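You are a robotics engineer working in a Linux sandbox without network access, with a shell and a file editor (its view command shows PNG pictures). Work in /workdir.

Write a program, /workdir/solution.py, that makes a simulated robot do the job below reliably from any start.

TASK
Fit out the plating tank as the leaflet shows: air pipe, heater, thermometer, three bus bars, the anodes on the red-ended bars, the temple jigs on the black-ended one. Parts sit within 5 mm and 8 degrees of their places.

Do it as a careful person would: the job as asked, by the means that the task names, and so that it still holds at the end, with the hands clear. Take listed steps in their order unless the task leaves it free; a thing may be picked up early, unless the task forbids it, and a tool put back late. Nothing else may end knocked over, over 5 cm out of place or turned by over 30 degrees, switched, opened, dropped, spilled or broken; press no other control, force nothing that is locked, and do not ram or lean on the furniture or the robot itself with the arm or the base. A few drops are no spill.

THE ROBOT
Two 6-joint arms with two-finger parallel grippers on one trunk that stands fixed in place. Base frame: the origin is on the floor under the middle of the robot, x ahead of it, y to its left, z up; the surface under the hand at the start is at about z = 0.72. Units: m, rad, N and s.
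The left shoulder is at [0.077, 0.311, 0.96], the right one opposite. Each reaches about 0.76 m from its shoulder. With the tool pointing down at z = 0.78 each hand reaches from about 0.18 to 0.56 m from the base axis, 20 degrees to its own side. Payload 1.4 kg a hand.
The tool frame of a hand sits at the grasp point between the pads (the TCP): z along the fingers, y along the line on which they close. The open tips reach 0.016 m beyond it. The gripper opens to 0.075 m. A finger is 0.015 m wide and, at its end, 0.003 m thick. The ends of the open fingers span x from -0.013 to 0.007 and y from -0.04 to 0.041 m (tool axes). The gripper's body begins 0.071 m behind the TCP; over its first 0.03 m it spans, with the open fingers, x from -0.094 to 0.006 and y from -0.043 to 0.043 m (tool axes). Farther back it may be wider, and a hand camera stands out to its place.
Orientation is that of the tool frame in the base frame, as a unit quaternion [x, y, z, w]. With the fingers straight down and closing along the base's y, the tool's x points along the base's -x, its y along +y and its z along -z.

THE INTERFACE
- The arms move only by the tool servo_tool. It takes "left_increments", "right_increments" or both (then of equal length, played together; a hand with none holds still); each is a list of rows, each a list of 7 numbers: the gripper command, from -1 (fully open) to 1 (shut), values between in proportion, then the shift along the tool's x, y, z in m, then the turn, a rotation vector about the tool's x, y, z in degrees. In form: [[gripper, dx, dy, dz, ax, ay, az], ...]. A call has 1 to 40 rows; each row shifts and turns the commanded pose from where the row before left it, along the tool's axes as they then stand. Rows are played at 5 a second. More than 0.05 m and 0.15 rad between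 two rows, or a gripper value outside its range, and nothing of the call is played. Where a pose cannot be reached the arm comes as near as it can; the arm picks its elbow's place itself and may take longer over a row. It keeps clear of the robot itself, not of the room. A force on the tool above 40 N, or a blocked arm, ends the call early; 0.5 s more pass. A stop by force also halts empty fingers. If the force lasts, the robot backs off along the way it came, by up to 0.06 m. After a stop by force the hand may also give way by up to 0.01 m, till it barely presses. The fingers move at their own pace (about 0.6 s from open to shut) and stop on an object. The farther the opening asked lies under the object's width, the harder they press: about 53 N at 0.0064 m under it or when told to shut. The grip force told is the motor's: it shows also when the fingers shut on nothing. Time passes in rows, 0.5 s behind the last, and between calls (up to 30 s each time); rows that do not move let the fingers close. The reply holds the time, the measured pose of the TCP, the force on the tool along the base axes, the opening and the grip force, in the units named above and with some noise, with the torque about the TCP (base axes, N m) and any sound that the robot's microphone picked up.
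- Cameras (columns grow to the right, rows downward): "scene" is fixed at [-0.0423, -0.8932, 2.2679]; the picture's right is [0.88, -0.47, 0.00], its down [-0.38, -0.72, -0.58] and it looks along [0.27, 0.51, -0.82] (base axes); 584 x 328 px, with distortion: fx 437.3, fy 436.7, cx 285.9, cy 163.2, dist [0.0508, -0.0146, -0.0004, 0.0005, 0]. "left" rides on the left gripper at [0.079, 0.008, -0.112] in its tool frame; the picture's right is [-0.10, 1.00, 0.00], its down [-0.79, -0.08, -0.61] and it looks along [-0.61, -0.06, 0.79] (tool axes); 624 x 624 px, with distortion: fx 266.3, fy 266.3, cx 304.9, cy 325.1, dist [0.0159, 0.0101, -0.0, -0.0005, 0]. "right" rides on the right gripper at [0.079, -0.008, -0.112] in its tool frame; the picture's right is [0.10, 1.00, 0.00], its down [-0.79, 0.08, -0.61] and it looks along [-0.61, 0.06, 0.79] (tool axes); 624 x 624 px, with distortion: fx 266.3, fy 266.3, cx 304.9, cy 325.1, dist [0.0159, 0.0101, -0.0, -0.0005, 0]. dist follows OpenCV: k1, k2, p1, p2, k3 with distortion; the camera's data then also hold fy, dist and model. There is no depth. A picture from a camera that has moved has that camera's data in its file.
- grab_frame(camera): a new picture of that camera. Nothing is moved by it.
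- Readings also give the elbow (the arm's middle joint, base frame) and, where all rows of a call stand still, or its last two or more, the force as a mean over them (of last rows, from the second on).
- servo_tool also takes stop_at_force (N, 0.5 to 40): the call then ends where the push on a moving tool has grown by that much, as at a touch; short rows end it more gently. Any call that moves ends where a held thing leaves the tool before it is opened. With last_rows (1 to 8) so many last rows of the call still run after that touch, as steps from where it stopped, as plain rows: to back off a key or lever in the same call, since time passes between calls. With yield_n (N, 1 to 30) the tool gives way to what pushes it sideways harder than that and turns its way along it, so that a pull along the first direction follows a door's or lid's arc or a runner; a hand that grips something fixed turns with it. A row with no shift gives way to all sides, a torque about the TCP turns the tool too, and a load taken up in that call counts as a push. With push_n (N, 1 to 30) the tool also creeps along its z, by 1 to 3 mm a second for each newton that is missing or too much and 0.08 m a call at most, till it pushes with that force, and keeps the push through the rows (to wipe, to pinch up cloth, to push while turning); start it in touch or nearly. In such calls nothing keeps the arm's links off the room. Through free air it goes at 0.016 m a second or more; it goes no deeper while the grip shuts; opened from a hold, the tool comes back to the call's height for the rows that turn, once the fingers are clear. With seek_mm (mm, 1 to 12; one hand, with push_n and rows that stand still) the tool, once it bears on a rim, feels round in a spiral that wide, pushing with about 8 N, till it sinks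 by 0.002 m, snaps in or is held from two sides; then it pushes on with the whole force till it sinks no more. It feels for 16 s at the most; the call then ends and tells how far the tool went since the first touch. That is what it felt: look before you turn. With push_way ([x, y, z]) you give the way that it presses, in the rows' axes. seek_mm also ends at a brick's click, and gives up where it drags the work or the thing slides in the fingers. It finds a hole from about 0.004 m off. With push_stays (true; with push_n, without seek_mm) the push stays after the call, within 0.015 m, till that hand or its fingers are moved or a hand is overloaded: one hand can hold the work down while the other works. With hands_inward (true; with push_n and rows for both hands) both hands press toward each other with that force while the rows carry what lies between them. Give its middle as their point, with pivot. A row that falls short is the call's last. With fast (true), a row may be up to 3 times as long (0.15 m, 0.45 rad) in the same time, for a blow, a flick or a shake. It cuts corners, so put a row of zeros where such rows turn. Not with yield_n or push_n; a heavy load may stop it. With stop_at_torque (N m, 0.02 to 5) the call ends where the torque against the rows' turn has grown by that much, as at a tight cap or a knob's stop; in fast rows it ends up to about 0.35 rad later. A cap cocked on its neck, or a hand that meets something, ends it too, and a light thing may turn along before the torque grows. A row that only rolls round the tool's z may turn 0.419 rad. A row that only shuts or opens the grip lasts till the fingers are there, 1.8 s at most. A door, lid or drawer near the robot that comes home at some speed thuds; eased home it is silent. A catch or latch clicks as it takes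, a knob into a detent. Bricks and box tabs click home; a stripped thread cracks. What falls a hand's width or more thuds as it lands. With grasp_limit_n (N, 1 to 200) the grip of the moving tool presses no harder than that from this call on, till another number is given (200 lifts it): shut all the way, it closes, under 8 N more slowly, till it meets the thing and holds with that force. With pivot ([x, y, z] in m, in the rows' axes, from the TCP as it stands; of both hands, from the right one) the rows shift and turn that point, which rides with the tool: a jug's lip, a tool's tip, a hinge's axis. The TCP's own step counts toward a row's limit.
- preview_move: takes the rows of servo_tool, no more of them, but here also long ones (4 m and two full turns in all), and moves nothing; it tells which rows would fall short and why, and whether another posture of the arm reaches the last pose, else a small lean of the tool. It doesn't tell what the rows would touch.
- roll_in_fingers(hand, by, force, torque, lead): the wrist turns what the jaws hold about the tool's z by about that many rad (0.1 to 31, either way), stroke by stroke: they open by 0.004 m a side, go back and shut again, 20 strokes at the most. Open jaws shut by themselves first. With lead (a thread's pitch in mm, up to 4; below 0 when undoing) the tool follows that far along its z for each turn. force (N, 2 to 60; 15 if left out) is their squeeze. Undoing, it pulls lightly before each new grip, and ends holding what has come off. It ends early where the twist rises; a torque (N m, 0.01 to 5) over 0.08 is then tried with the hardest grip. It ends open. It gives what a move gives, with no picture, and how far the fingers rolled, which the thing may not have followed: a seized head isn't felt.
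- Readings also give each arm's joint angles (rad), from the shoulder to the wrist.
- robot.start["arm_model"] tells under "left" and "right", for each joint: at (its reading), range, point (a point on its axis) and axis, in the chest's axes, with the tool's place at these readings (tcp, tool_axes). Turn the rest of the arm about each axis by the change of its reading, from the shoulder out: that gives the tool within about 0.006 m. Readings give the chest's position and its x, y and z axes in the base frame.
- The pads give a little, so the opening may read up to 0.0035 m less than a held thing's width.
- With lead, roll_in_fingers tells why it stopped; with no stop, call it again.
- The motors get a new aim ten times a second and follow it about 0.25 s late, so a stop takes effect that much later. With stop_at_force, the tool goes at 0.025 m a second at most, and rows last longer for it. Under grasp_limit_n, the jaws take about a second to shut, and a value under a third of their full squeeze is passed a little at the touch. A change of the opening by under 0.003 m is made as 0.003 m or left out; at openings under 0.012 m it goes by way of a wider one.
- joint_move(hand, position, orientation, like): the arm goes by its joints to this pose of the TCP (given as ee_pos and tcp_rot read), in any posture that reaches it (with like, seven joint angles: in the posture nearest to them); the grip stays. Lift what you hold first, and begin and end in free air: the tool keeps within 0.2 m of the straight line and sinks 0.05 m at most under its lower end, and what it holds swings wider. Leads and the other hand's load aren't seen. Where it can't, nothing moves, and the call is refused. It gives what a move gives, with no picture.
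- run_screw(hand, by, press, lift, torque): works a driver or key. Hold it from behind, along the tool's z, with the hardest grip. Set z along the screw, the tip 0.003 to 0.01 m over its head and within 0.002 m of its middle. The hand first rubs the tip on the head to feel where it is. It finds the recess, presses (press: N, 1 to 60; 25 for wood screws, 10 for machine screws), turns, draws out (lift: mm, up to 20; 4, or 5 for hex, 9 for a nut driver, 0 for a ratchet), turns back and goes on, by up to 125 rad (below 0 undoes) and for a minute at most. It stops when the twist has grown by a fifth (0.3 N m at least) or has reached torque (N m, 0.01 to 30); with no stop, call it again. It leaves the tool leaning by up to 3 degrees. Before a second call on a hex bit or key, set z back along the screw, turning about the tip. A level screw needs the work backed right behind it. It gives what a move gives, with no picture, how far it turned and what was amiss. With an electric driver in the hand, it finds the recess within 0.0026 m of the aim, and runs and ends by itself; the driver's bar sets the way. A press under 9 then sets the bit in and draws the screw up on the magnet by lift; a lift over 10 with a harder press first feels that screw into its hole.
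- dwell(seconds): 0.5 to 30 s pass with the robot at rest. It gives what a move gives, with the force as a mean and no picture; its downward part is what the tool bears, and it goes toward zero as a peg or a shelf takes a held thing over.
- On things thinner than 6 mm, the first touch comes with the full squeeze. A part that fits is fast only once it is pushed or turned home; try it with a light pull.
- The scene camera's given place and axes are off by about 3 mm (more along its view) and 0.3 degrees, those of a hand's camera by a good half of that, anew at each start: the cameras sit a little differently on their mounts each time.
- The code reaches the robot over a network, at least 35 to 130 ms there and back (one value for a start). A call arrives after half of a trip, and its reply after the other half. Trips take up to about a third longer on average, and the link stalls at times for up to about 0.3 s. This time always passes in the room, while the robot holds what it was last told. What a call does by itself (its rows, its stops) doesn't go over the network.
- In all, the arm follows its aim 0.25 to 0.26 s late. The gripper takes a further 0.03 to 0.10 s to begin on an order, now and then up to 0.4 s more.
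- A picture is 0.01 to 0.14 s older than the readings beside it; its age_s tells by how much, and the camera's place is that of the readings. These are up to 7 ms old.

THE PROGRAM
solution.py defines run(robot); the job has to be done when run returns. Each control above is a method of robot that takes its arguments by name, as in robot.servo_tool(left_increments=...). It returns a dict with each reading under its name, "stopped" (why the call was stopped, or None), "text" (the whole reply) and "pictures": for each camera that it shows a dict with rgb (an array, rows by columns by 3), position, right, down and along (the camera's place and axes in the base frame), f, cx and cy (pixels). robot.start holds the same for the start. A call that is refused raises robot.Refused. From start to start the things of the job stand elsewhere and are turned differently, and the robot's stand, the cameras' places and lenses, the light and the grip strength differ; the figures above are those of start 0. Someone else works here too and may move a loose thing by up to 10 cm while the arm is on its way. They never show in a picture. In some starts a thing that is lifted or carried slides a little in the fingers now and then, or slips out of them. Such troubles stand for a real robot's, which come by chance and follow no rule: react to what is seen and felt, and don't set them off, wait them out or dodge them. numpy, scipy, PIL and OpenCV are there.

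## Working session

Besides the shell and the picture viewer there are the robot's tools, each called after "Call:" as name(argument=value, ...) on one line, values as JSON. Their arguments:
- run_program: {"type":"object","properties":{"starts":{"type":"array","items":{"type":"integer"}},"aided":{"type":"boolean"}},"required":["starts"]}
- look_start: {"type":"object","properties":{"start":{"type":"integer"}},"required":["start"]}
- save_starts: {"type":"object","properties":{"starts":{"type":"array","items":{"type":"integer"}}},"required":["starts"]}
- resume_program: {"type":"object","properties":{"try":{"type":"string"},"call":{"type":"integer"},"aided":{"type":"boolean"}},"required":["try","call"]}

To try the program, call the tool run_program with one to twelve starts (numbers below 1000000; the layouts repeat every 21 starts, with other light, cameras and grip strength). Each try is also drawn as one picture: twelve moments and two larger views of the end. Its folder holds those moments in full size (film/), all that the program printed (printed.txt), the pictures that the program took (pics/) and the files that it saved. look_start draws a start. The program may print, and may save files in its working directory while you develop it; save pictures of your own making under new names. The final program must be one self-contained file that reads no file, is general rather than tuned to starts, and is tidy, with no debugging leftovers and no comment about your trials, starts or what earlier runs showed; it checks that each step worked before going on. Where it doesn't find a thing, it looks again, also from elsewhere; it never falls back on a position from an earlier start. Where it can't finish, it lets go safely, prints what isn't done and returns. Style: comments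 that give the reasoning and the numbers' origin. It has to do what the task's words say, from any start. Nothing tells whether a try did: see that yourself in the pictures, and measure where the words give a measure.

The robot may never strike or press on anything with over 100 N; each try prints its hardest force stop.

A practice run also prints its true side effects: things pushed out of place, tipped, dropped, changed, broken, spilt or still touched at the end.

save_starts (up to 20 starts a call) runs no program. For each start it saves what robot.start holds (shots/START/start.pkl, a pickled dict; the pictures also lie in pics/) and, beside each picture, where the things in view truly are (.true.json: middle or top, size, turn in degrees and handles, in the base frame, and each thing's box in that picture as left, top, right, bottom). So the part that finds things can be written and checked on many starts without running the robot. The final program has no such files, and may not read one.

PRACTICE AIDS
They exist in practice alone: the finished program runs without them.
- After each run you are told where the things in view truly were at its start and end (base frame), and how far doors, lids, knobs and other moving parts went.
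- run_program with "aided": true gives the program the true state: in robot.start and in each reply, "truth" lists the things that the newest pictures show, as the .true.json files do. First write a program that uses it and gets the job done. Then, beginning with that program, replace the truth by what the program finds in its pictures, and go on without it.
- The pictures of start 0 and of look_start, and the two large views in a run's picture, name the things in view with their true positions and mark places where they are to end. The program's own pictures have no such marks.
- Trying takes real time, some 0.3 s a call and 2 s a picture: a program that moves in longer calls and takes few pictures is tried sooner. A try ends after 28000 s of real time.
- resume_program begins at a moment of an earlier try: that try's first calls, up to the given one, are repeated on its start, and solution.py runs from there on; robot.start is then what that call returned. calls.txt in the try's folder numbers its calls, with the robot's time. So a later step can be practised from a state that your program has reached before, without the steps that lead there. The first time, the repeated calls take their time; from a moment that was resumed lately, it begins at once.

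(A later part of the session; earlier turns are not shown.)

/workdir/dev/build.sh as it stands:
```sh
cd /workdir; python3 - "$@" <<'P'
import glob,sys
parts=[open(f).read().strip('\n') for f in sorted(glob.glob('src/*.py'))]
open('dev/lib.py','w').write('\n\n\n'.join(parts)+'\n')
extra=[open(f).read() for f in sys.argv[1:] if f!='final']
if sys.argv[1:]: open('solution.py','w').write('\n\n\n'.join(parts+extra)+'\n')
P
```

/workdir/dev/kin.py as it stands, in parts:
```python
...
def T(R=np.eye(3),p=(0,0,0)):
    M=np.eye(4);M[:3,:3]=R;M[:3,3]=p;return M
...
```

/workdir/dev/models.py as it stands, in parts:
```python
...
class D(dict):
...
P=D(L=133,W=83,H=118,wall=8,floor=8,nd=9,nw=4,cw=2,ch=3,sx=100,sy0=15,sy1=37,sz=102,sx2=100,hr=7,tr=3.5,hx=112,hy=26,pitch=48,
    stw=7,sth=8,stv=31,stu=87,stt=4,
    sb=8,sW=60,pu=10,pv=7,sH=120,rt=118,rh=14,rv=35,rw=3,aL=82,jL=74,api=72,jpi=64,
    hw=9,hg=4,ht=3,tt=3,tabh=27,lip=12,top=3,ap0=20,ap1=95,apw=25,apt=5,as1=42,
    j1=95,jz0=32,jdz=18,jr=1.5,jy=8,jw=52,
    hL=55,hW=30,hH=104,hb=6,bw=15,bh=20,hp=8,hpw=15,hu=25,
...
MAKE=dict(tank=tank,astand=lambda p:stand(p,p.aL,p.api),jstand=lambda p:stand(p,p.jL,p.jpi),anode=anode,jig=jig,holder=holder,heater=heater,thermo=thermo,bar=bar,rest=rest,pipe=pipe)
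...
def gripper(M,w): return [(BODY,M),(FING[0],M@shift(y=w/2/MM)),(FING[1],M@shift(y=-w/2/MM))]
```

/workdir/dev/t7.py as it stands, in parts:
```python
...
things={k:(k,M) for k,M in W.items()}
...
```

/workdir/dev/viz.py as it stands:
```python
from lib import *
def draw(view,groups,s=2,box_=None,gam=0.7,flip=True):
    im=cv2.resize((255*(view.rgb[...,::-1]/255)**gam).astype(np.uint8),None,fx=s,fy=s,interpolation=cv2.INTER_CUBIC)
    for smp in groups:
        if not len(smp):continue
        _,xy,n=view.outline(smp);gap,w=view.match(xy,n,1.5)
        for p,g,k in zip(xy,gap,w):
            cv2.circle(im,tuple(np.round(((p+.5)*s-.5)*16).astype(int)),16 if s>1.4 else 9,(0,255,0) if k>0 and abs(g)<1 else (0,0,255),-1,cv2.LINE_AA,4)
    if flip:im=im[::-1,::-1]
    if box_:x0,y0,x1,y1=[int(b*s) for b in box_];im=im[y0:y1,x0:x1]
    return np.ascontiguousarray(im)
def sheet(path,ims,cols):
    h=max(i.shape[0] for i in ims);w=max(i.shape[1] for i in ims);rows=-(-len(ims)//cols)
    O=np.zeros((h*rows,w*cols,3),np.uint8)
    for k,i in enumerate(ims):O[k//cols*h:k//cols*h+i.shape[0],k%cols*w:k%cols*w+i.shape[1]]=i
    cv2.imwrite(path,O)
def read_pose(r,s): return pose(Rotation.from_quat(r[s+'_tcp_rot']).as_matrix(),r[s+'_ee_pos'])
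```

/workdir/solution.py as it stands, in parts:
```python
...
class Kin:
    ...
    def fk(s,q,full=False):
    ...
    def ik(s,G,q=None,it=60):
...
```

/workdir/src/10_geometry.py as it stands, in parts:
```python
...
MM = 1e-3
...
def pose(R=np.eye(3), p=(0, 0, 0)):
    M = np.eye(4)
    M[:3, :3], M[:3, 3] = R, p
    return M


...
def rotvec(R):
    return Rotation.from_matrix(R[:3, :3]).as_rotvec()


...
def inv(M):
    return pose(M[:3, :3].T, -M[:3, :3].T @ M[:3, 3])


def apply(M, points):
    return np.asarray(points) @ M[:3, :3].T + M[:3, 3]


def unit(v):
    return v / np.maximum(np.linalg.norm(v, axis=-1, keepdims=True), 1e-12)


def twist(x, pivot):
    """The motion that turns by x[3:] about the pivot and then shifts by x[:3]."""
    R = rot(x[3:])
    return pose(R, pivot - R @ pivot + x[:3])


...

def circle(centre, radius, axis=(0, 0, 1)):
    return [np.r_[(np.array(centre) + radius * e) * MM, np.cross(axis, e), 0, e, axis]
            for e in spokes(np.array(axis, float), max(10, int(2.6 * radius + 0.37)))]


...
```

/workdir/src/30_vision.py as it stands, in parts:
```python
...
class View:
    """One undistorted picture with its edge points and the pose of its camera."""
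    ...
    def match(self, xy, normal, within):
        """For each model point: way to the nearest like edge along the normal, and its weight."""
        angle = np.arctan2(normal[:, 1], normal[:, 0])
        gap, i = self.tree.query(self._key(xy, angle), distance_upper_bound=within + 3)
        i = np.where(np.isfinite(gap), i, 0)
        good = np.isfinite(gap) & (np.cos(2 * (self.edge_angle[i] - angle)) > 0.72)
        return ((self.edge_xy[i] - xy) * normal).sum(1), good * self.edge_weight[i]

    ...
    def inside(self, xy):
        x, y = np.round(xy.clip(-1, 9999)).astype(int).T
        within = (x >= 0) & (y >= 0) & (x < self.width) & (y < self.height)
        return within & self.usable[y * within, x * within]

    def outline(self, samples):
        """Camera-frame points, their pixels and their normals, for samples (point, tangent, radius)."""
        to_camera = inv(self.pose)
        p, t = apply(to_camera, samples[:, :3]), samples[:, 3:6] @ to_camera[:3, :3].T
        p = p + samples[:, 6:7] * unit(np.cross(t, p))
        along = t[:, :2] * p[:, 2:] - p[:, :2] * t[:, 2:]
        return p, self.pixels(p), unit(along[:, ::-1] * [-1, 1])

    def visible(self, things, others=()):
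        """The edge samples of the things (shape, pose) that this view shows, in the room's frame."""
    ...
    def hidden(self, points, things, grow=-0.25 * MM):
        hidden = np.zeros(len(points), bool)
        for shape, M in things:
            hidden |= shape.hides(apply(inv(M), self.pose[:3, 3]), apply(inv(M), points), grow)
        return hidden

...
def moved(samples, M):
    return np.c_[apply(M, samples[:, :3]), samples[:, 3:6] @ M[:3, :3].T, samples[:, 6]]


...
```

View /workdir/v/a.png

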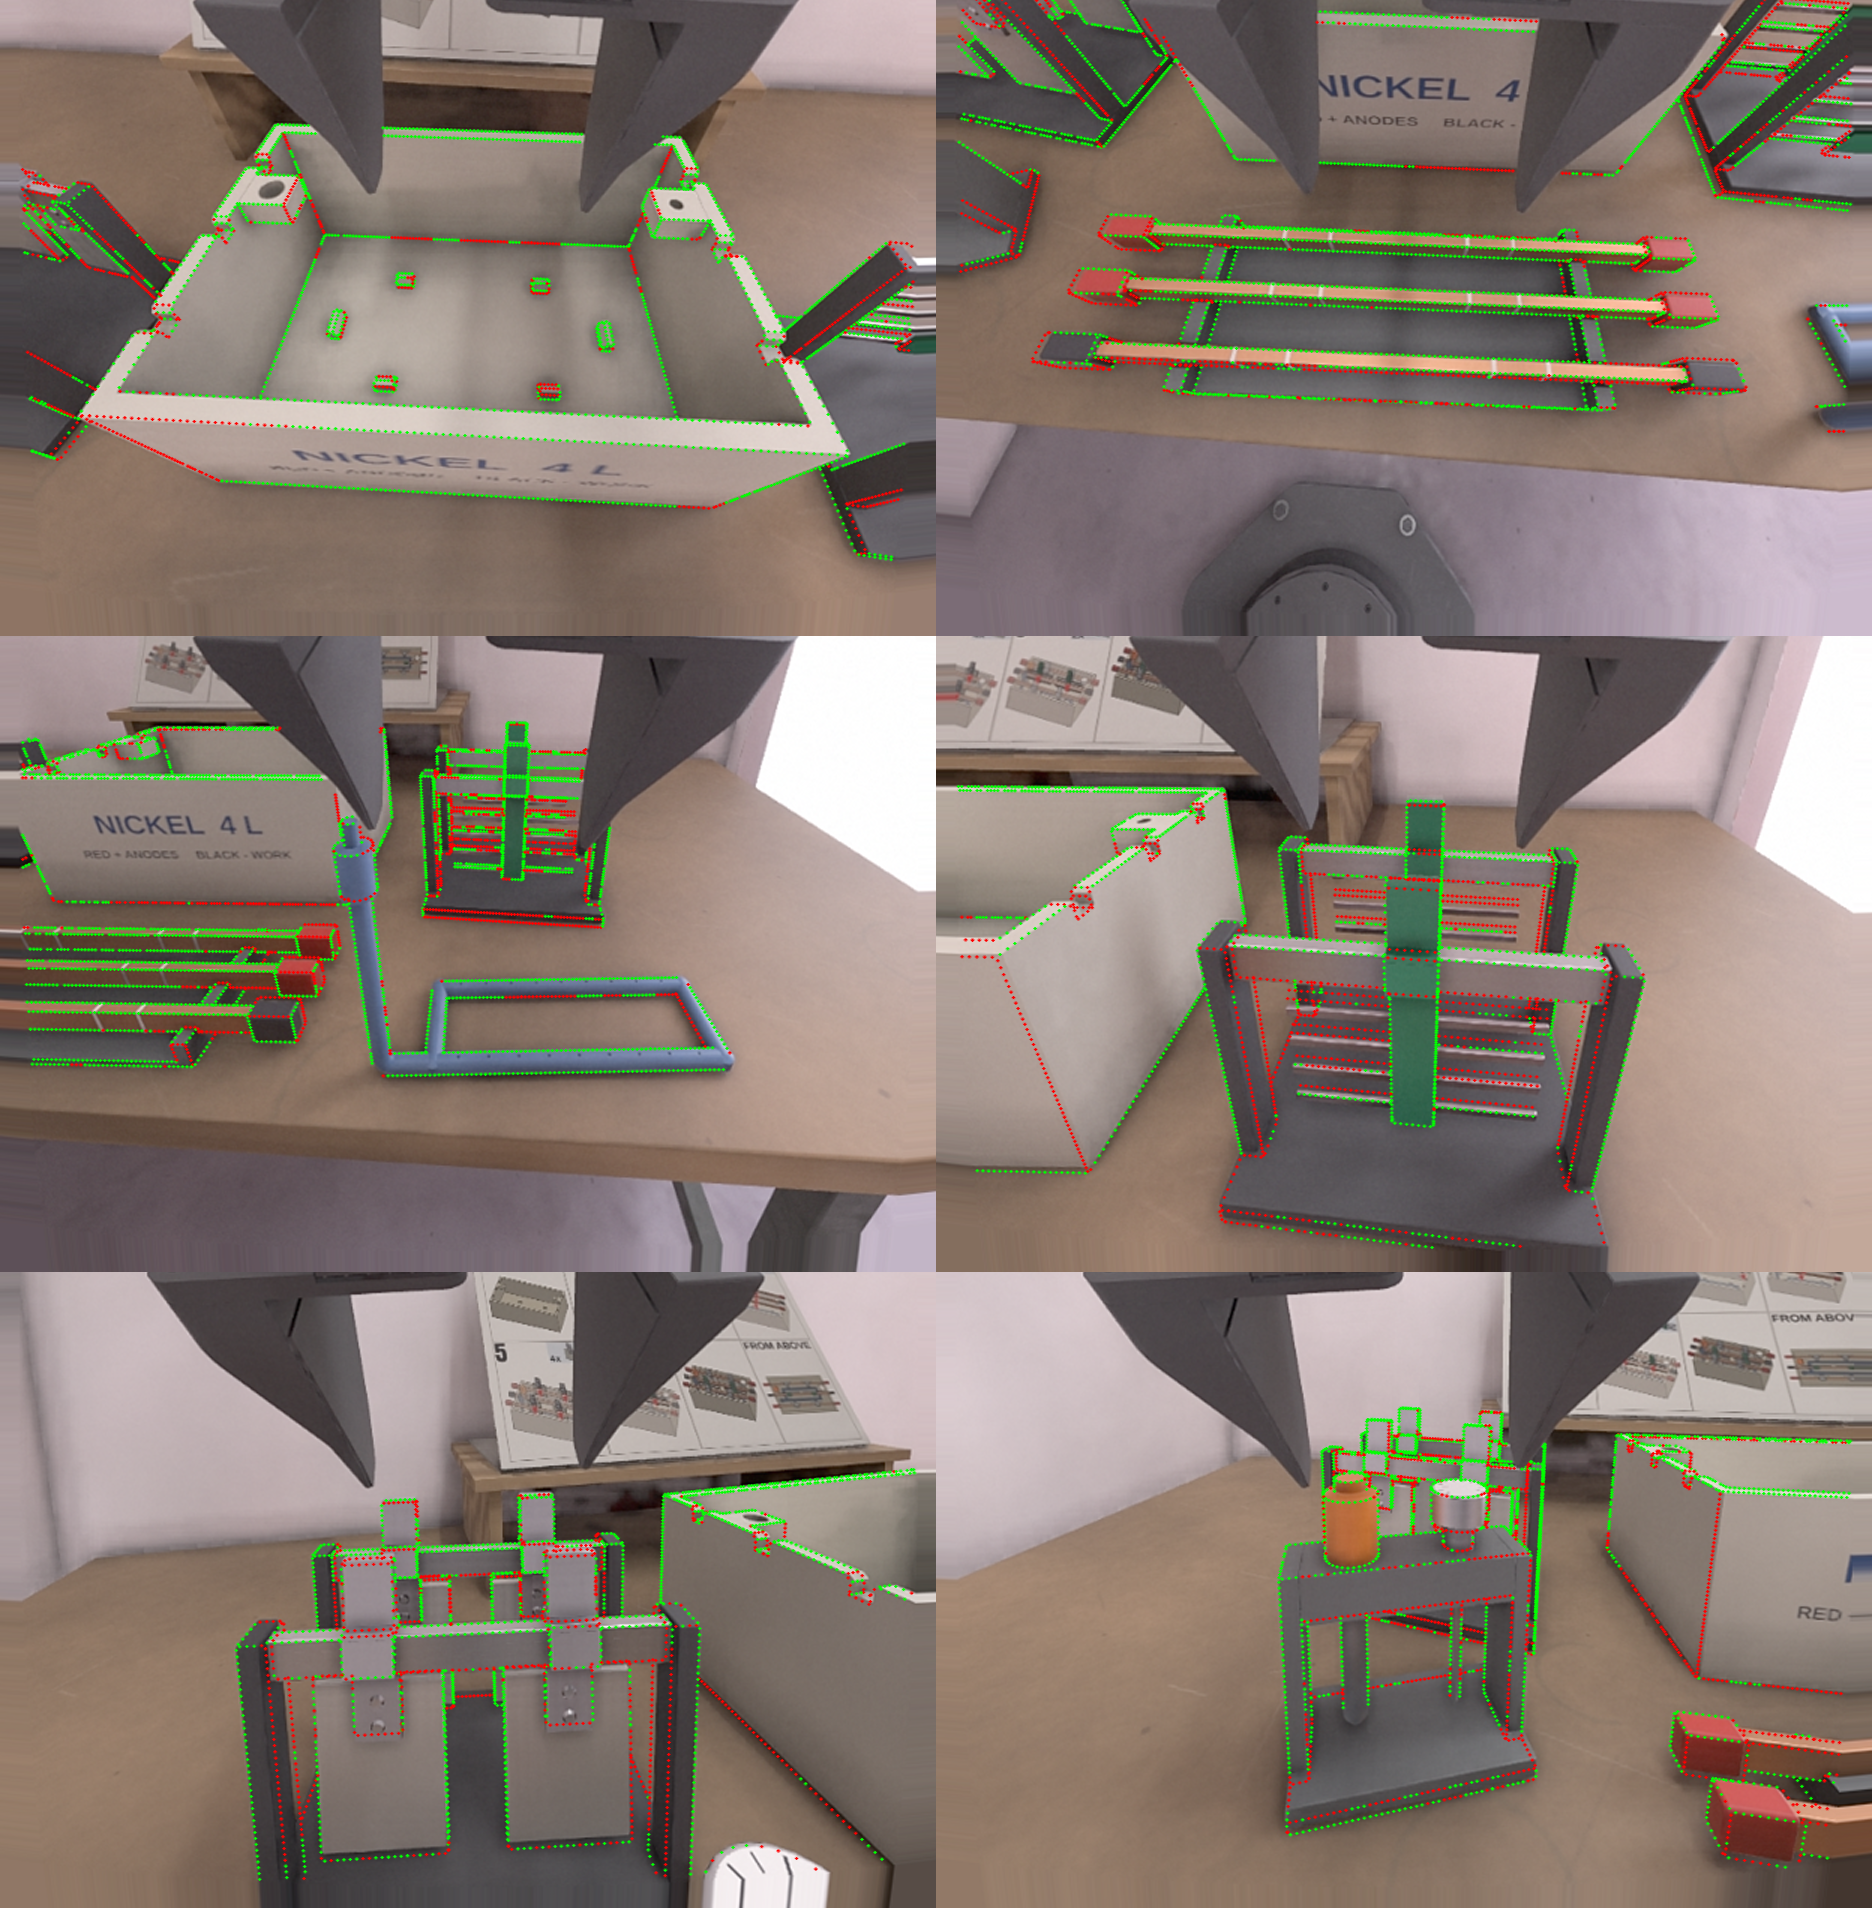

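```bash
cd /workdir; python3 - <<'E'
s=open('src/10_geometry.py').read()
s=s.replace('''def circle(centre, radius, axis=(0, 0, 1)):
    return [np.r_[(np.array(centre) + radius * e) * MM, np.cross(axis, e), 0, e, axis]''','''def circle(centre, radius, axis=(0, 0, 1)):
    return [np.r_[(np.array(centre) + radius * e) * MM, np.cross(axis, e), np.zeros(7)]''')
open('src/10_geometry.py','w').write(s)
s=open('dev/models.py').read()
s=s.replace("api=72,jpi=64","api=74,jpi=66").replace("pu=10,","pu=8,").replace("jz0=32,jdz=18","jz0=39,jdz=16").replace("as1=42","as1=45").replace("jy=8,","jy=8.3,")
open('dev/models.py','w').write(s)
E
cat > dev/ba.py <<'E'
import pickle,sys,time;sys.path.insert(0,'dev')
from t7 import *
import scipy.sparse as sp
log=pickle.load(open('runs/005_start16/log.pkl','rb'))[1]
cams=pickle.load(open('m/cams.pkl','rb'))
V=[]
for tag,side,G,r,f in log:
    if tag not in cams:continue
    v=View(f['pictures'][side]);v.mount=inv(read_pose(r,side))@v.pose;v.pose=cams[tag];v.tag=tag;v.w=r[side+'_grip_width'];V.append(v)
names=list(things);kind={n:things[n][0] for n in names};X={n:things[n][1].copy() for n in names}
dims=[k for k in P if k not in('L','W','H')];P0=dict(P)
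def fixed_counts(f,p,ref):
    s=f(p);return s.all[:,:7] if len(s.all)==len(ref) else None
nc,no=6*len(V),6*len(names);N=nc+no+len(dims)
for it,scale in enumerate([2.5,2,1.5,1.5,1,1,1,.7,.7,.7,.5,.5,.5]):
    SH={k:f(P) for k,f in MAKE.items()};dS={k:[] for k in MAKE}
    for k,f in MAKE.items():
        used=set()
        class Spy(D):
            def __getattr__(s,a):used.add(a);return s[a]
        f(Spy(P))
        for j,d in enumerate(dims):
            if d in used:
                q=D(P);q[d]+=0.002;a=fixed_counts(f,q,SH[k].all)
                if a is not None and np.abs(a-SH[k].all[:,:7])[:,:3].max()<1e-4:dS[k].append((j,(a-SH[k].all[:,:7])/0.002))
    H=np.zeros((N,N));g=np.zeros(N);tot=[];all_=[(SH[kind[n]],X[n]) for n in names]
    for iv,v in enumerate(V):
        for io,n in enumerate(names):
            sh=SH[kind[n]];smp=moved(sh.all[:,:7],X[n]);p,xy,nr=v.outline(smp)
            sl=np.linalg.norm(np.cross(smp[:,3:6]@v.pose[:3,:3],unit(p)),axis=1)
            i=np.nonzero(sh.keep&(p[:,2]>.02)&(p[:,2]<.36)&v.inside(xy)&(np.arange(len(p))*.618%1<2.5*MM*sl*266/p[:,2]/2))[0]
            if len(i)<5:continue
            w_=apply(v.pose,p[i]);i=i[~v.hidden(w_,all_)&~v.hidden(w_,gripper(v.pose@inv(v.mount),v.w),MM)]
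            if len(i)<5:continue
            p,xy,nr=p[i],xy[i],nr[i];gap,w=v.match(xy,nr,2.5*scale);tot.append(np.exp(-.5*(gap/.8)**2)*(w>0))
            w=0.2*w/(1+(gap/scale)**2)**2/scale**2
            pull=np.c_[nr*v.f,-(nr*(xy-v.c)).sum(1)]/p[:,2:]@v.pose[:3,:3].T;pw=apply(v.pose,p)
            cols=list(range(6*iv,6*iv+6))+list(range(nc+6*io,nc+6*io+6))
            J=[-pull,-np.cross(pw-v.pose[:3,3],pull),pull,np.cross(pw-X[n][:3,3],pull)]
            out=unit(np.cross(smp[i,3:6],pw-v.pose[:3,3]))
            for j,d in dS[kind[n]]:
                cols.append(nc+no+j);J.append(((d[i,:3]@X[n][:3,:3].T+d[i,6:7]*out)*pull).sum(1,keepdims=True))
            J=np.hstack(J);H[np.ix_(cols,cols)]+=J.T*w@J;g[cols]+=J.T@(w*gap)
    pr=np.zeros(N);x0=np.zeros(N);pr[:nc]=1e2
    for io,n in enumerate(names):
        s=np.r_[np.array([3,3,3])*MM,np.radians([3,3,3])]
        if n in W and n!='pipe':s[2]=1e-5;s[3:5]=1e-5
        if n=='pipe':s[2]=1e-5;s[3:5]=0.003
        if n=='tank':s[:]=1e-6
        if n in('heater','thermo'):s[2]=1e-5
        if n[0] in'aj' and len(n)==2:s[2]=1e-4
        if n[0]=='b':s[2]=3e-4
        pr[nc+6*io:nc+6*io+6]=s**-2;M0=things[n][1]
        x0[nc+6*io:nc+6*io+6]=np.r_[X[n][:3,3]-M0[:3,3],rotvec(X[n][:3,:3]@M0[:3,:3].T)]
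    pr[nc+no:]=1/2.5**2;x0[nc+no:]=[P[d]-P0[d] for d in dims]
    A=H+np.diag(pr);dx=np.linalg.solve(A,g-pr*x0)
    for iv,v in enumerate(V):v.pose=twist(dx[6*iv:6*iv+6],v.pose[:3,3])@v.pose
    for io,n in enumerate(names):X[n]=twist(dx[nc+6*io:nc+6*io+6],X[n][:3,3])@X[n]
    for j,d in enumerate(dims):P[d]+=float(np.clip(dx[nc+no+j],-1,1))
    print(scale,'%.3f'%np.concatenate(tot).mean(),end='; ')
sd=np.sqrt(np.diag(np.linalg.inv(A)))[nc+no:]
print();print(' '.join(f'{d}={P[d]:.1f}'+(f'(±{s:.1f})' if s>.25 else '') for d,s in zip(dims,sd)))
for n in names:
    par={'a':'astand','j':'jstand','b':'rest'}.get(n[0]) if len(n)==2 else 'holder' if n in('heater','thermo') else None
    M=inv(X[par])@X[n] if par else X[n]
    print(n,M[:3,3]/MM,np.degrees(rotvec(M)))
pickle.dump((dict(P),X,{v.tag:v.pose for v in V}),open('m/ba.pkl','wb'))
SH={k:f(P) for k,f in MAKE.items()};all_=[(SH[kind[n]],X[n]) for n in names]
B={'tk4':(120,345,370,495),'jg0':(215,360,465,510),'an2':(140,370,390,520),'ht1':(200,320,450,470),'br1':(230,330,480,480),'jg3':(200,330,450,480)}
sheet('v/a.png',[draw(v,[v.visible(all_,gripper(v.pose@inv(v.mount),v.w))],3.6,B[v.tag]) for v in V if v.tag in B],2)
E
bash dev/build.sh; time python3 dev/ba.py
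```

```text
{'tank': 2326, 'astand': 1796, 'jstand': 1724, 'anode': 440, 'jig': 636, 'holder': 780, 'heater': 172, 'thermo': 174, 'bar': 640, 'rest': 776, 'pipe': 526}
2.5 0.623; 2 0.722; 1.5 0.760; 1.5 0.778; 1 0.786; 1 0.789; 1 0.790; 0.7 0.790; 0.7 0.792; 0.7 0.795; 0.5 0.792; 0.5 0.792; 0.5 0.793; 
wall=8.2 floor=7.6 nd=8.1 nw=3.6 cw=2.0 ch=2.1 sx=99.0 sy0=14.9 sy1=36.6 sz=102.3 sx2=99.0 hr=6.7 tr=3.4 hx=110.9 hy=25.8 pitch=48.0 stw=6.9 sth=10.1 stv=30.3 stu=86.2 stt=5.2 sb=11.4 sW=59.6 pu=7.2 pv=7.7 sH=119.6 rt=117.4 rh=15.0 rv=35.0 rw=3.0 aL=81.9 jL=73.9 api=74.6 jpi=66.3 hw=8.9 hg=3.9 ht=2.9 tt=2.7 tabh=27.8 lip=13.8 top=3.1 ap0=22.1 ap1=93.7 apw=24.8 apt=4.7 as1=45.9 j1=93.6 jz0=38.4 jdz=16.0 jr=0.9 jy=8.0 jw=52.0(±2.5) hL=54.7 hW=29.8 hH=103.7 hb=11.6 bw=15.8 bh=21.6 hp=7.4 hpw=15.0(±2.5) hu=25.0(±2.5) cr=11.9 chh=29.6 kr=6.9 kh=36.0 rr=5.8 rl=80.0(±2.5) nr=7.8 nh=13.9 dr=13.3 dh=27.8 sr=2.7 sl=84.0(±2.5) bh2=7.7 bt=2.9 bc=135.9 be=159.2 bcw=5.6 bch=9.2 rL=104.0 rW=43.6 rH=17.9 rb=4.6 rx=95.9 rs=5.4 rsz=12.4(±1.2) pr=4.9 pa=80.0 pb=24.0 pru=107.9 pc0=118.8(±0.3) pc1=142.0 pcr=7.9 pnr=3.5 pn=154.3(±0.3) pz=5.2
tank [541. -99. 720.] [  0.   0. -88.]
astand [528.27 199.6  720.  ] [  0.   -0.  -98.4]
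jstand [ 505.77 -376.42  720.  ] [ -0.    -0.   -92.33]
holder [384.3  197.25 720.  ] [  0.    -0.   -68.86]
rest [362.24 -87.82 720.  ] [ -0.   -0.  -88.9]
pipe [ 353.76 -405.57  720.  ] [ -0.01  -0.02 -86.8 ]
a0 [-37.04 -34.68 117.96] [-3.74 -0.17  0.04]
a1 [ 37.11 -34.72 117.99] [-3.74  0.07 -0.23]
a2 [-36.96  35.4  118.01] [-3.71 -0.23  0.03]
a3 [ 37.09  35.29 118.05] [-3.7  -0.23 -0.19]
j0 [  0.08 -34.99 117.96] [-1.61 -0.03 -0.01]
j1 [ -0.1   34.95 118.02] [-1.46  0.02  0.11]
b0 [  0.12 -29.82  19.99] [ 0.13 -0.06 -0.02]
b1 [ 0.03  0.16 19.99] [ 0.1  -0.05 -0.03]
b2 [ 0.04 30.13 19.93] [ 0.18 -0.05 -0.03]
heater [-24.99  -0.01 104.  ] [ 0.01 -0.1   0.15]
thermo [ 24.81  -0.04 104.  ] [ 0.11 -0.2   0.6 ]
real	0m55.104s
user	0m58.628s
sys	0m0.256s
```

View /workdir/v/a.png

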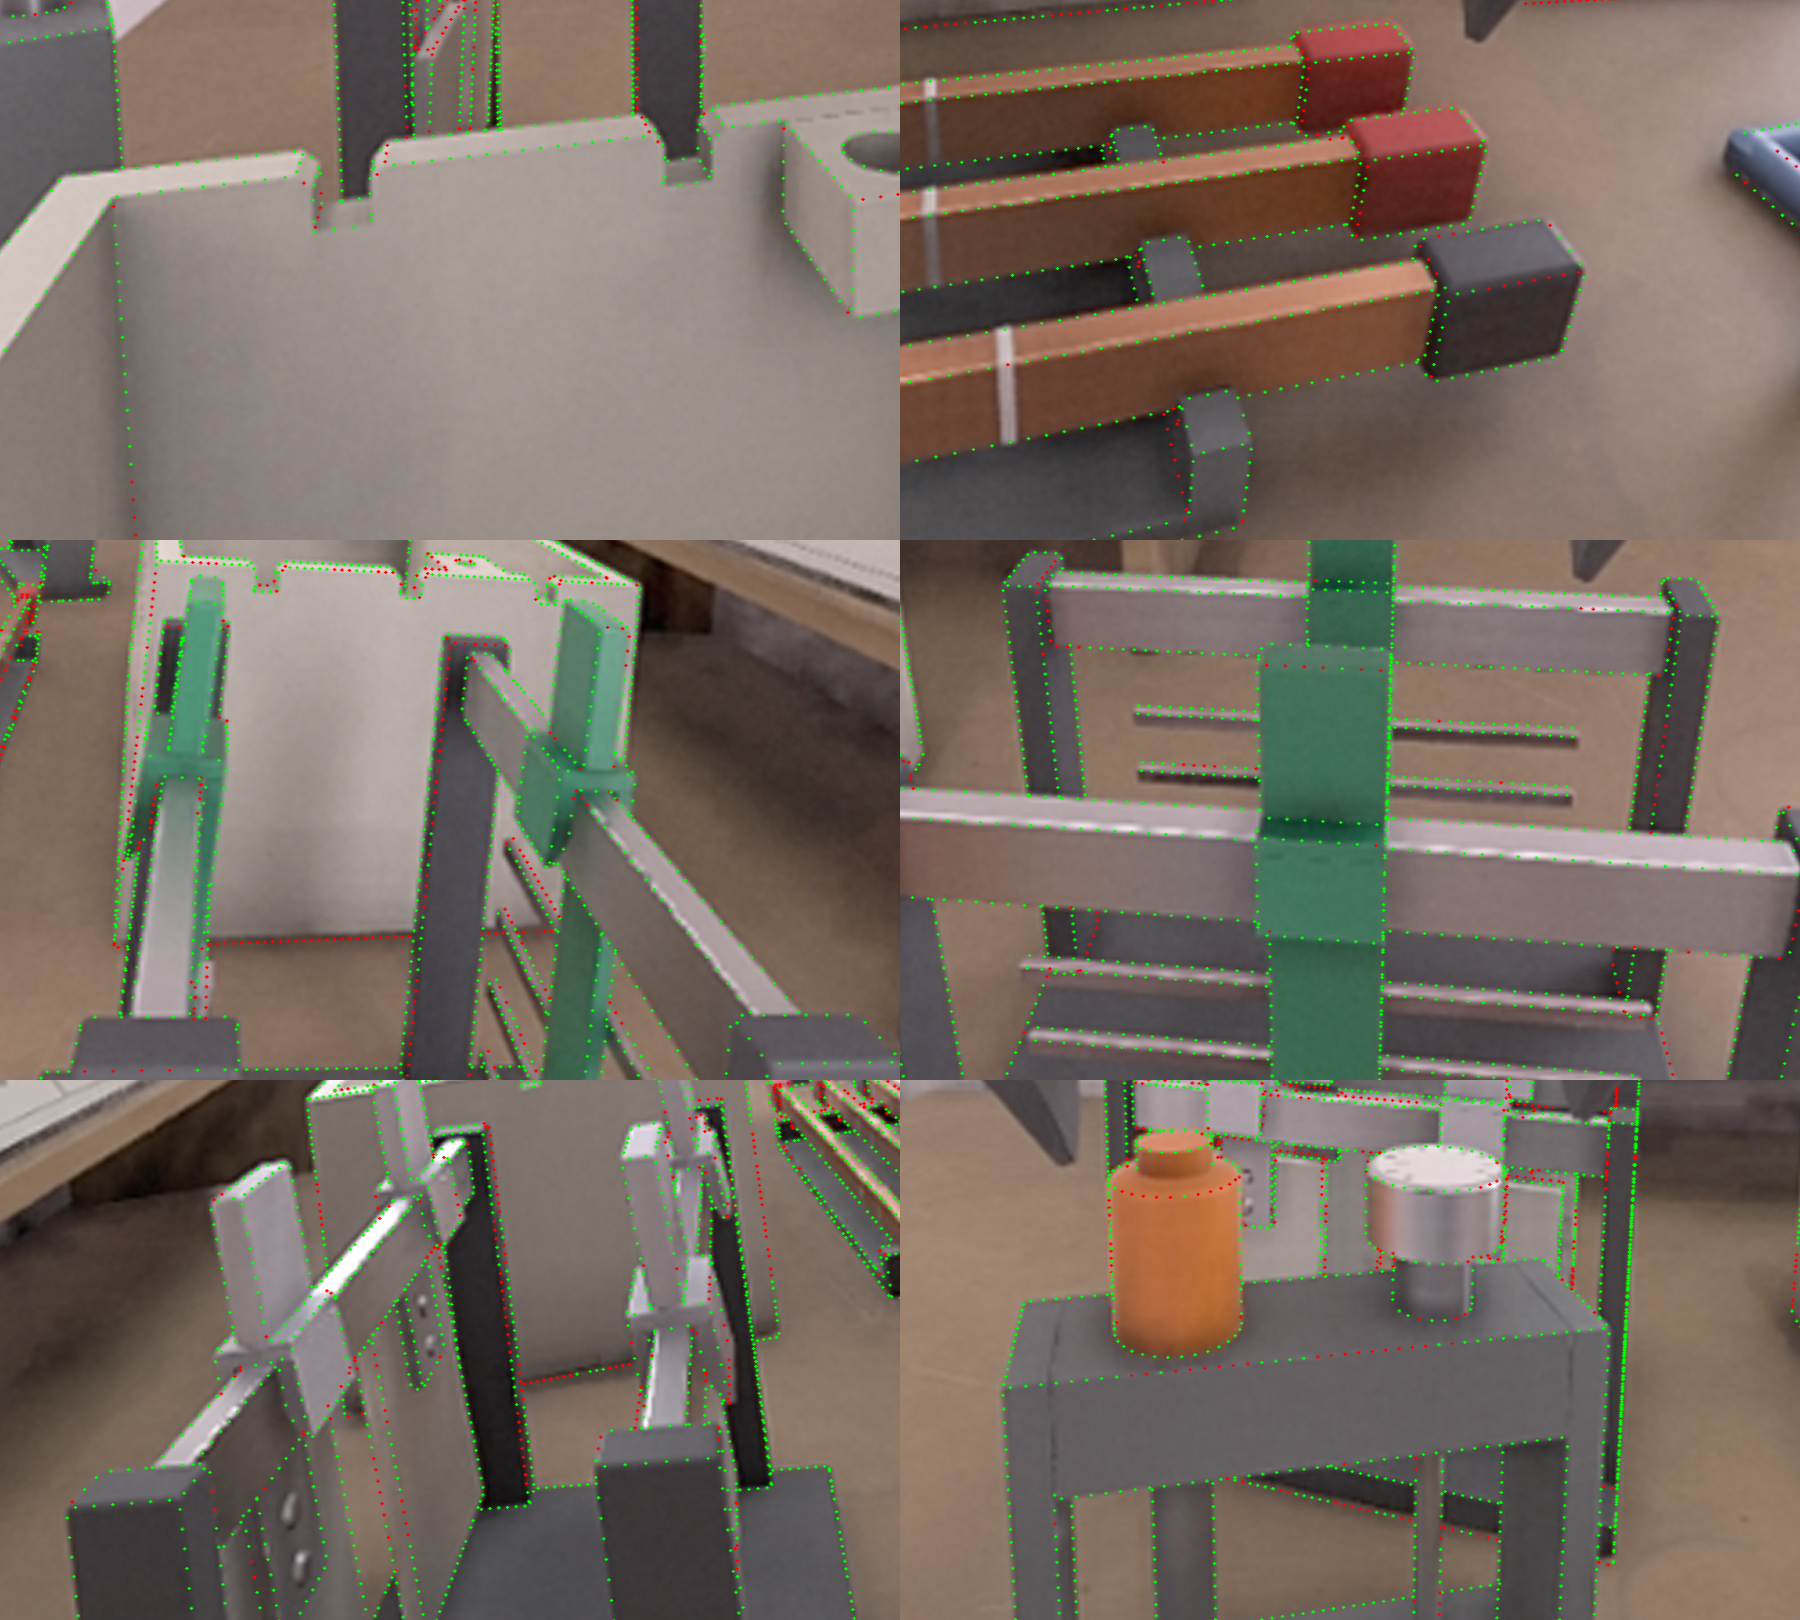

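```bash
cd /workdir
cat > dev/t8.py <<'E'
import pickle,sys;sys.path.insert(0,'dev')
from viz import *;import kin
np.set_printoptions(precision=2,suppress=True,linewidth=160)
st,log=pickle.load(open('runs/005_start16/log.pkl','rb'));log+=pickle.load(open('runs/006_start16/log.pkl','rb'))[1]
cams=pickle.load(open('m/cams.pkl','rb'));_,X,c2=pickle.load(open('m/ba.pkl','rb'));cams.update(c2)
fix=twist(np.r_[0,0,0,0,0,np.radians(-0.4)],np.array([.541,-.099,0]))
for tag,side,G,r,f in log:
    if tag not in cams:continue
    K=kin.Kin(st,side);p=f['pictures'][side]
    C=pose(Rotation.from_matrix(np.array([p['right'],p['down'],p['along']]).T).as_matrix(),p['position'])
    M=read_pose(r,side);q=np.array(r[side+'_joint angles'])[kin.J]
    Tt=(fix if tag in c2 else np.eye(4))@cams[tag]@inv(C)@M
    F,Pt,A=K.fk(q,True);Jm=np.vstack([np.cross(A,F[:3,3]-Pt).T,A.T])
    q2,_=K.ik(F,q);K.rng=K.rng+[-1,1];q2,e=K.ik(Tt@inv(M)@F,q)
    print('%4s'%tag,side[0],q,'fk err',(F-M)[:3,3]/MM,'delta',np.degrees(q2-q),'%.3f'%e)
E
python3 dev/t8.py | sed 's/  */ /g'
```

```text
 tk0 r [0.35 1.14 0.45 1.3 1.64 0.36] fk err [ 0.16 -0.78 0.02] delta [-0.81 2.35 -3.36 4.2 -0.53 2.01] 0.000
 tk1 r [0.41 1.03 0.54 1.34 1.66 0.39] fk err [-0.26 -0.31 -0.42] delta [ -0.7 6.05 -10.82 7.95 -0.73 1.85] 0.000
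 tk2 r [ 0.28 0.64 1.25 0.92 1.27 -0.69] fk err [-0.53 -0.39 -0.89] delta [-0.77 2.79 -3.7 4.32 -0.69 2.11] 0.000
 tk3 r [ 0.34 0.6 1.45 0.45 0.93 -0.68] fk err [-0.24 -0.31 -0.27] delta [-0.72 2.76 -3.54 4.48 -0.7 1.72] 0.000
 tk4 r [ 0.49 0.85 1.14 0.48 1.01 -0.59] fk err [ 0.09 -0.3 -0.3 ] delta [-0.93 3.26 -5.1 5.62 -0.83 1.45] 0.000
 tk5 r [0.13 0.91 0.93 0.98 1.73 0.46] fk err [-0.61 -0.6 -0.94] delta [-0.62 3.15 -5.12 5.15 -0.89 2.14] 0.000
 br0 r [0.53 0.66 1.51 0.96 1.58 0.53] fk err [-0.35 -0.42 -0.21] delta [-0.66 2.22 -3.1 3.8 -0.06 2.06] 0.000
 br1 r [0.46 0.21 2.39 0.13 1.94 0.69] fk err [ 0. 0.24 -0.15] delta [-0.6 2.3 -2.18 2.91 -0.41 1.65] 0.000
 pp0 r [-0.27 0.45 1.58 1.16 1.58 -0.09] fk err [-0.21 -0.46 -0.45] delta [ 0.04 1.6 -1.88 2.97 -1.21 3.09] 0.000
 pp1 r [-0.3 -0.38 2.51 0.45 1.41 -0.25] fk err [-0.15 -0.38 -0.29] delta [ 1.29 2.24 -0.66 1.26 -0.07 3.93] 0.000
 pp2 r [-0.68 0.46 1.57 1.49 1. -2.02] fk err [-0.63 0.03 -0.52] delta [ 0.56 1.02 -0.92 2.24 -1.86 3.21] 0.000
 jg0 r [-0.5 0.83 1.09 1.49 0.67 -2.02] fk err [-0.42 0.19 -0.47] delta [ 0.39 1.58 -2.2 2.62 -1.4 3.22] 0.000
 jg1 r [-0.47 0.65 1.36 1.26 0.67 -1.73] fk err [-0.35 -0.22 -0.36] delta [ 0.15 1.44 -1.55 2.14 -1.36 3.45] 0.000
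 jg4 r [0.15 0.59 1.44 1.21 2.5 1.67] fk err [-0.4 0.05 -0.56] delta [-0.53 2.41 -3.3 4.22 -0.81 2.32] 0.000
 jg2 r [-0.16 1.07 0.53 1.39 1.57 -0.15] fk err [-0.41 -0.48 0.19] delta [-0.31 0.75 -0.47 2.2 -0.9 2.66] 0.000
 jg3 r [-0.21 0.3 1.9 0.33 1.45 -0.16] fk err [-0.33 -0.76 -0.2 ] delta [ 0.14 1.86 -1.76 3.09 -0.68 2.83] 0.000
 tk6 l [ 0.63 1.17 0.28 1.25 1.38 -0.38] fk err [0.17 0.08 0. ] delta [ 0.85 -10.53 20.58 -13.44 -0.09 1.88] 0.000
 an0 l [0.2 0.98 0.67 1.31 1.6 0.19] fk err [ 0.28 -0.44 -0.53] delta [-0.27 -6.17 11.2 -9.01 -0.72 1.21] 0.000
 an1 l [0.24 0.25 2.01 0.15 1.64 0.09] fk err [-0.51 -0.33 -0.3 ] delta [-0.54 -2.6 2.46 -3.63 -1.44 1.15] 0.000
 an2 l [-0.17 0.82 1.09 1.49 0.64 -1.89] fk err [-0.1 -0.28 -0.64] delta [-0.61 -2.56 3.64 -4.01 -0.23 0.01] 0.000
 an3 l [-0.1 0.49 1.66 0.71 0.69 -1.2 ] fk err [ 0.4 -0.17 0.13] delta [-0.71 -2.1 2.08 -2.49 -0.92 0.03] 0.000
 an4 l [-0.12 0.95 0.83 1.5 0.69 -1.85] fk err [-0.09 -0.5 -0.61] delta [-0.4 -3.95 6.49 -5.63 -0.48 0.4 ] 0.000
 ht0 l [0.25 0.54 1.49 1.09 1.57 0.25] fk err [-0.16 0.04 -0.52] delta [-0.18 -2.7 3.56 -4.95 -0.59 1.12] 0.000
 ht1 l [ 0.53 -0.1 2.45 0.25 2.04 0.63] fk err [-0.63 -0.34 -0.69] delta [ 0.01 -3.6 2.45 -3.14 -0.86 1.13] 0.000
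 ht2 l [ 0.21 -0.18 2.54 0.11 1.38 -0.23] fk err [-0.36 -0.13 -0.82] delta [-0.75 -3.39 1.67 -2.04 -1.35 0.72] 0.000
 s0 r [0.44 0.61 1.38 0.47 1.85 0.35] fk err [-0.16 -0.39 0.12] delta [-0.84 2.2 -2.46 3.32 -1.13 1.24] 0.000
 s3 r [0.44 0.61 1.38 0.47 1.85 0.35] fk err [-0.26 -0.49 -0.18] delta [-0.92 2.12 -2.35 3.21 -1.28 1.14] 0.000
 s8 r [0.45 0.62 1.37 0.47 1.86 0.35] fk err [-0.27 -0.4 -0.04] delta [-1.06 2.1 -2.48 3.29 -1.04 1.21] 0.000
 s13 r [0.44 0.62 1.38 0.47 1.86 0.35] fk err [-0.19 0.01 -0.46] delta [-0.78 2.31 -2.63 3.39 -1.16 1.2 ] 0.000
 s18 r [0.45 0.61 1.41 0.45 1.86 0.35] fk err [-0.17 -0.62 -0.23] delta [-0.98 2.21 -2.41 3.23 -1.27 1.1 ] 0.000
 s23 r [0.44 0.61 1.39 0.45 1.86 0.35] fk err [-0.45 -0.52 -0.62] delta [-0.82 2.04 -2.25 3.09 -1.21 1.14] 0.000
 s28 r [0.44 0.62 1.38 0.45 1.86 0.35] fk err [-0.47 -0.24 -0.62] delta [-0.77 2.07 -2.46 3.24 -1.12 1.2 ] 0.000
 s33 r [0.44 0.61 1.38 0.45 1.86 0.35] fk err [-0.18 0.01 0.43] delta [-0.82 2.25 -2.49 3.22 -1.17 1.16] 0.000
 s34 r [0.46 0.62 1.35 0.47 1.86 0.35] fk err [ 0.04 -0.36 -0.28] delta [-1.1 2.04 -2.34 3.15 -1.16 1.07] 0.000
 s35 r [0.44 0.62 1.38 0.47 1.86 0.35] fk err [-0.32 -0.36 -0.37] delta [-0.75 2.24 -2.48 3.34 -1.04 1.23] 0.000
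 s36 r [0.45 0.6 1.44 0.44 1.86 0.35] fk err [-0.37 -0.54 -0.87] delta [-1.06 2.26 -2.46 3.27 -1.1 1.15] 0.000
 s37 r [0.44 0.6 1.39 0.45 1.86 0.35] fk err [-0.13 -0.22 0.2 ] delta [-0.73 2.08 -2.46 3.24 -1.03 1.2 ] 0.000
 s38 r [0.44 0.64 1.37 0.45 1.86 0.34] fk err [-0.4 -0.45 -1.09] delta [-0.78 2.01 -2.37 3.21 -1.12 1.15] 0.000
 s39 r [0.44 0.62 1.38 0.45 1.86 0.34] fk err [-0.12 0.13 -0.7 ] delta [-1.05 2.25 -2.48 3.22 -1.11 1.16] 0.000
```

```bash
cd /workdir; cat > dev/t9.py <<'E'
import pickle,sys;sys.path.insert(0,'dev')
from viz import *;import kin
np.set_printoptions(precision=2,suppress=True,linewidth=160)
st,log=pickle.load(open('runs/005_start16/log.pkl','rb'))
_,X,cams=pickle.load(open('m/ba.pkl','rb'))
fix=twist(np.r_[0,0,0,0,0,np.radians(-0.4)],np.array([.541,-.099,0]))
for sd in('right','left'):
  for mode in ['tool','tool+off','tool+off+flex','tool+off+flex+base','tool+off+flex+base+gain']:
    Fs=[];Y=[]
    for tag,side,G,r,f in log:
        if tag not in cams or side!=sd:continue
        K=kin.Kin(st,side);p=f['pictures'][side]
        C=pose(Rotation.from_matrix(np.array([p['right'],p['down'],p['along']]).T).as_matrix(),p['position'])
        M=read_pose(r,side);q=np.array(r[side+'_joint angles'])[kin.J]
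        Tt=fix@cams[tag]@inv(C)@M
        F,Pt,A=K.fk(q,True);Jm=np.vstack([np.cross(A,F[:3,3]-Pt).T,A.T])
        y=np.r_[(Tt-M)[:3,3],rotvec(Tt[:3,:3]@M[:3,:3].T)]
        cols=[np.kron(np.eye(2),M[:3,:3])*np.r_[[.005]*3,[.05]*3]]
        if 'off' in mode:cols.append(Jm*.01)
        if 'flex' in mode:
            ms=[(Pt[2],1.0,2),(Pt[3],.6,3),(Pt[4],.6,4),(apply(F,[-.044,0,-.09]),.7,6)]
            tau=np.array([sum(m*A[j]@np.cross(c-Pt[j],[0,0,-9.8]) for c,m,k in ms if j<k) for j in range(6)])
            cols.append(Jm*tau*np.array([.002,.002,.002,.01,.01,.01]))
        if 'base' in mode:
            B=np.eye(6);B[:3,3:]=np.cross(np.eye(3),F[:3,3]-Pt[0]).T;cols.append(B*np.r_[[.003]*3,[.005]*3])
        if 'gain' in mode:cols.append(Jm*(q-K.q0)*.005)
        w=np.r_[[1/.001]*3,[1/.003]*3];Fs.append(np.hstack(cols)*w[:,None]);Y.append(y*w)
    Fa=np.vstack(Fs);Ya=np.concatenate(Y);x=np.linalg.solve(Fa.T@Fa+np.eye(Fa.shape[1]),Fa.T@Ya)
    loo=[]
    for i in range(len(Y)):
        Fb=np.vstack(Fs[:i]+Fs[i+1:]);Yb=np.concatenate(Y[:i]+Y[i+1:]);loo.append(Y[i]-Fs[i]@np.linalg.solve(Fb.T@Fb+np.eye(Fb.shape[1]),Fb.T@Yb))
    print(sd,mode,'loo rms',np.sqrt(np.mean(np.square(loo),0))*np.r_[1,1,1,[.172]*3]);
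    if mode.endswith('flex'):print('   ',x)
E
python3 dev/t9.py | sed 's/  */ /g'
```

```text
right tool loo rms [2.46 6.32 3.86 2.15 1.78 0.42]
right tool+off loo rms [3.15 3.96 2.37 0.36 0.3 0.19]
right tool+off+flex loo rms [3. 4.04 2.04 0.34 0.23 0.18]
 [-0.59 0.17 0.36 0.07 -0.1 0.76 -0.8 3.33 -3.36 5.55 -1.56 0.14 0. -0.35 0.24 1.04 0.59 0. ]
right tool+off+flex+base loo rms [1.66 1.37 0.85 0.16 0.19 0.16]
right tool+off+flex+base+gain loo rms [1.53 1.24 0.94 0.18 0.18 0.19]
left tool loo rms [2.67 3.35 4.22 2.38 2.2 0.61]
left tool+off loo rms [4.64 3.61 5.16 0.41 0.41 0.15]
left tool+off+flex loo rms [4.01 3.59 2.9 0.32 0.44 0.14]
 [ 0.55 -0.74 0.34 0.12 -0.17 -0.31 -0.49 -6.33 1.46 -5.27 -0.89 0.13 0. 1.56 0.9 1.33 1.81 -0. ]
left tool+off+flex+base loo rms [0.74 1.37 0.75 0.17 0.15 0.08]
left tool+off+flex+base+gain loo rms [0.96 1.19 0.59 0.18 0.12 0.09]
```

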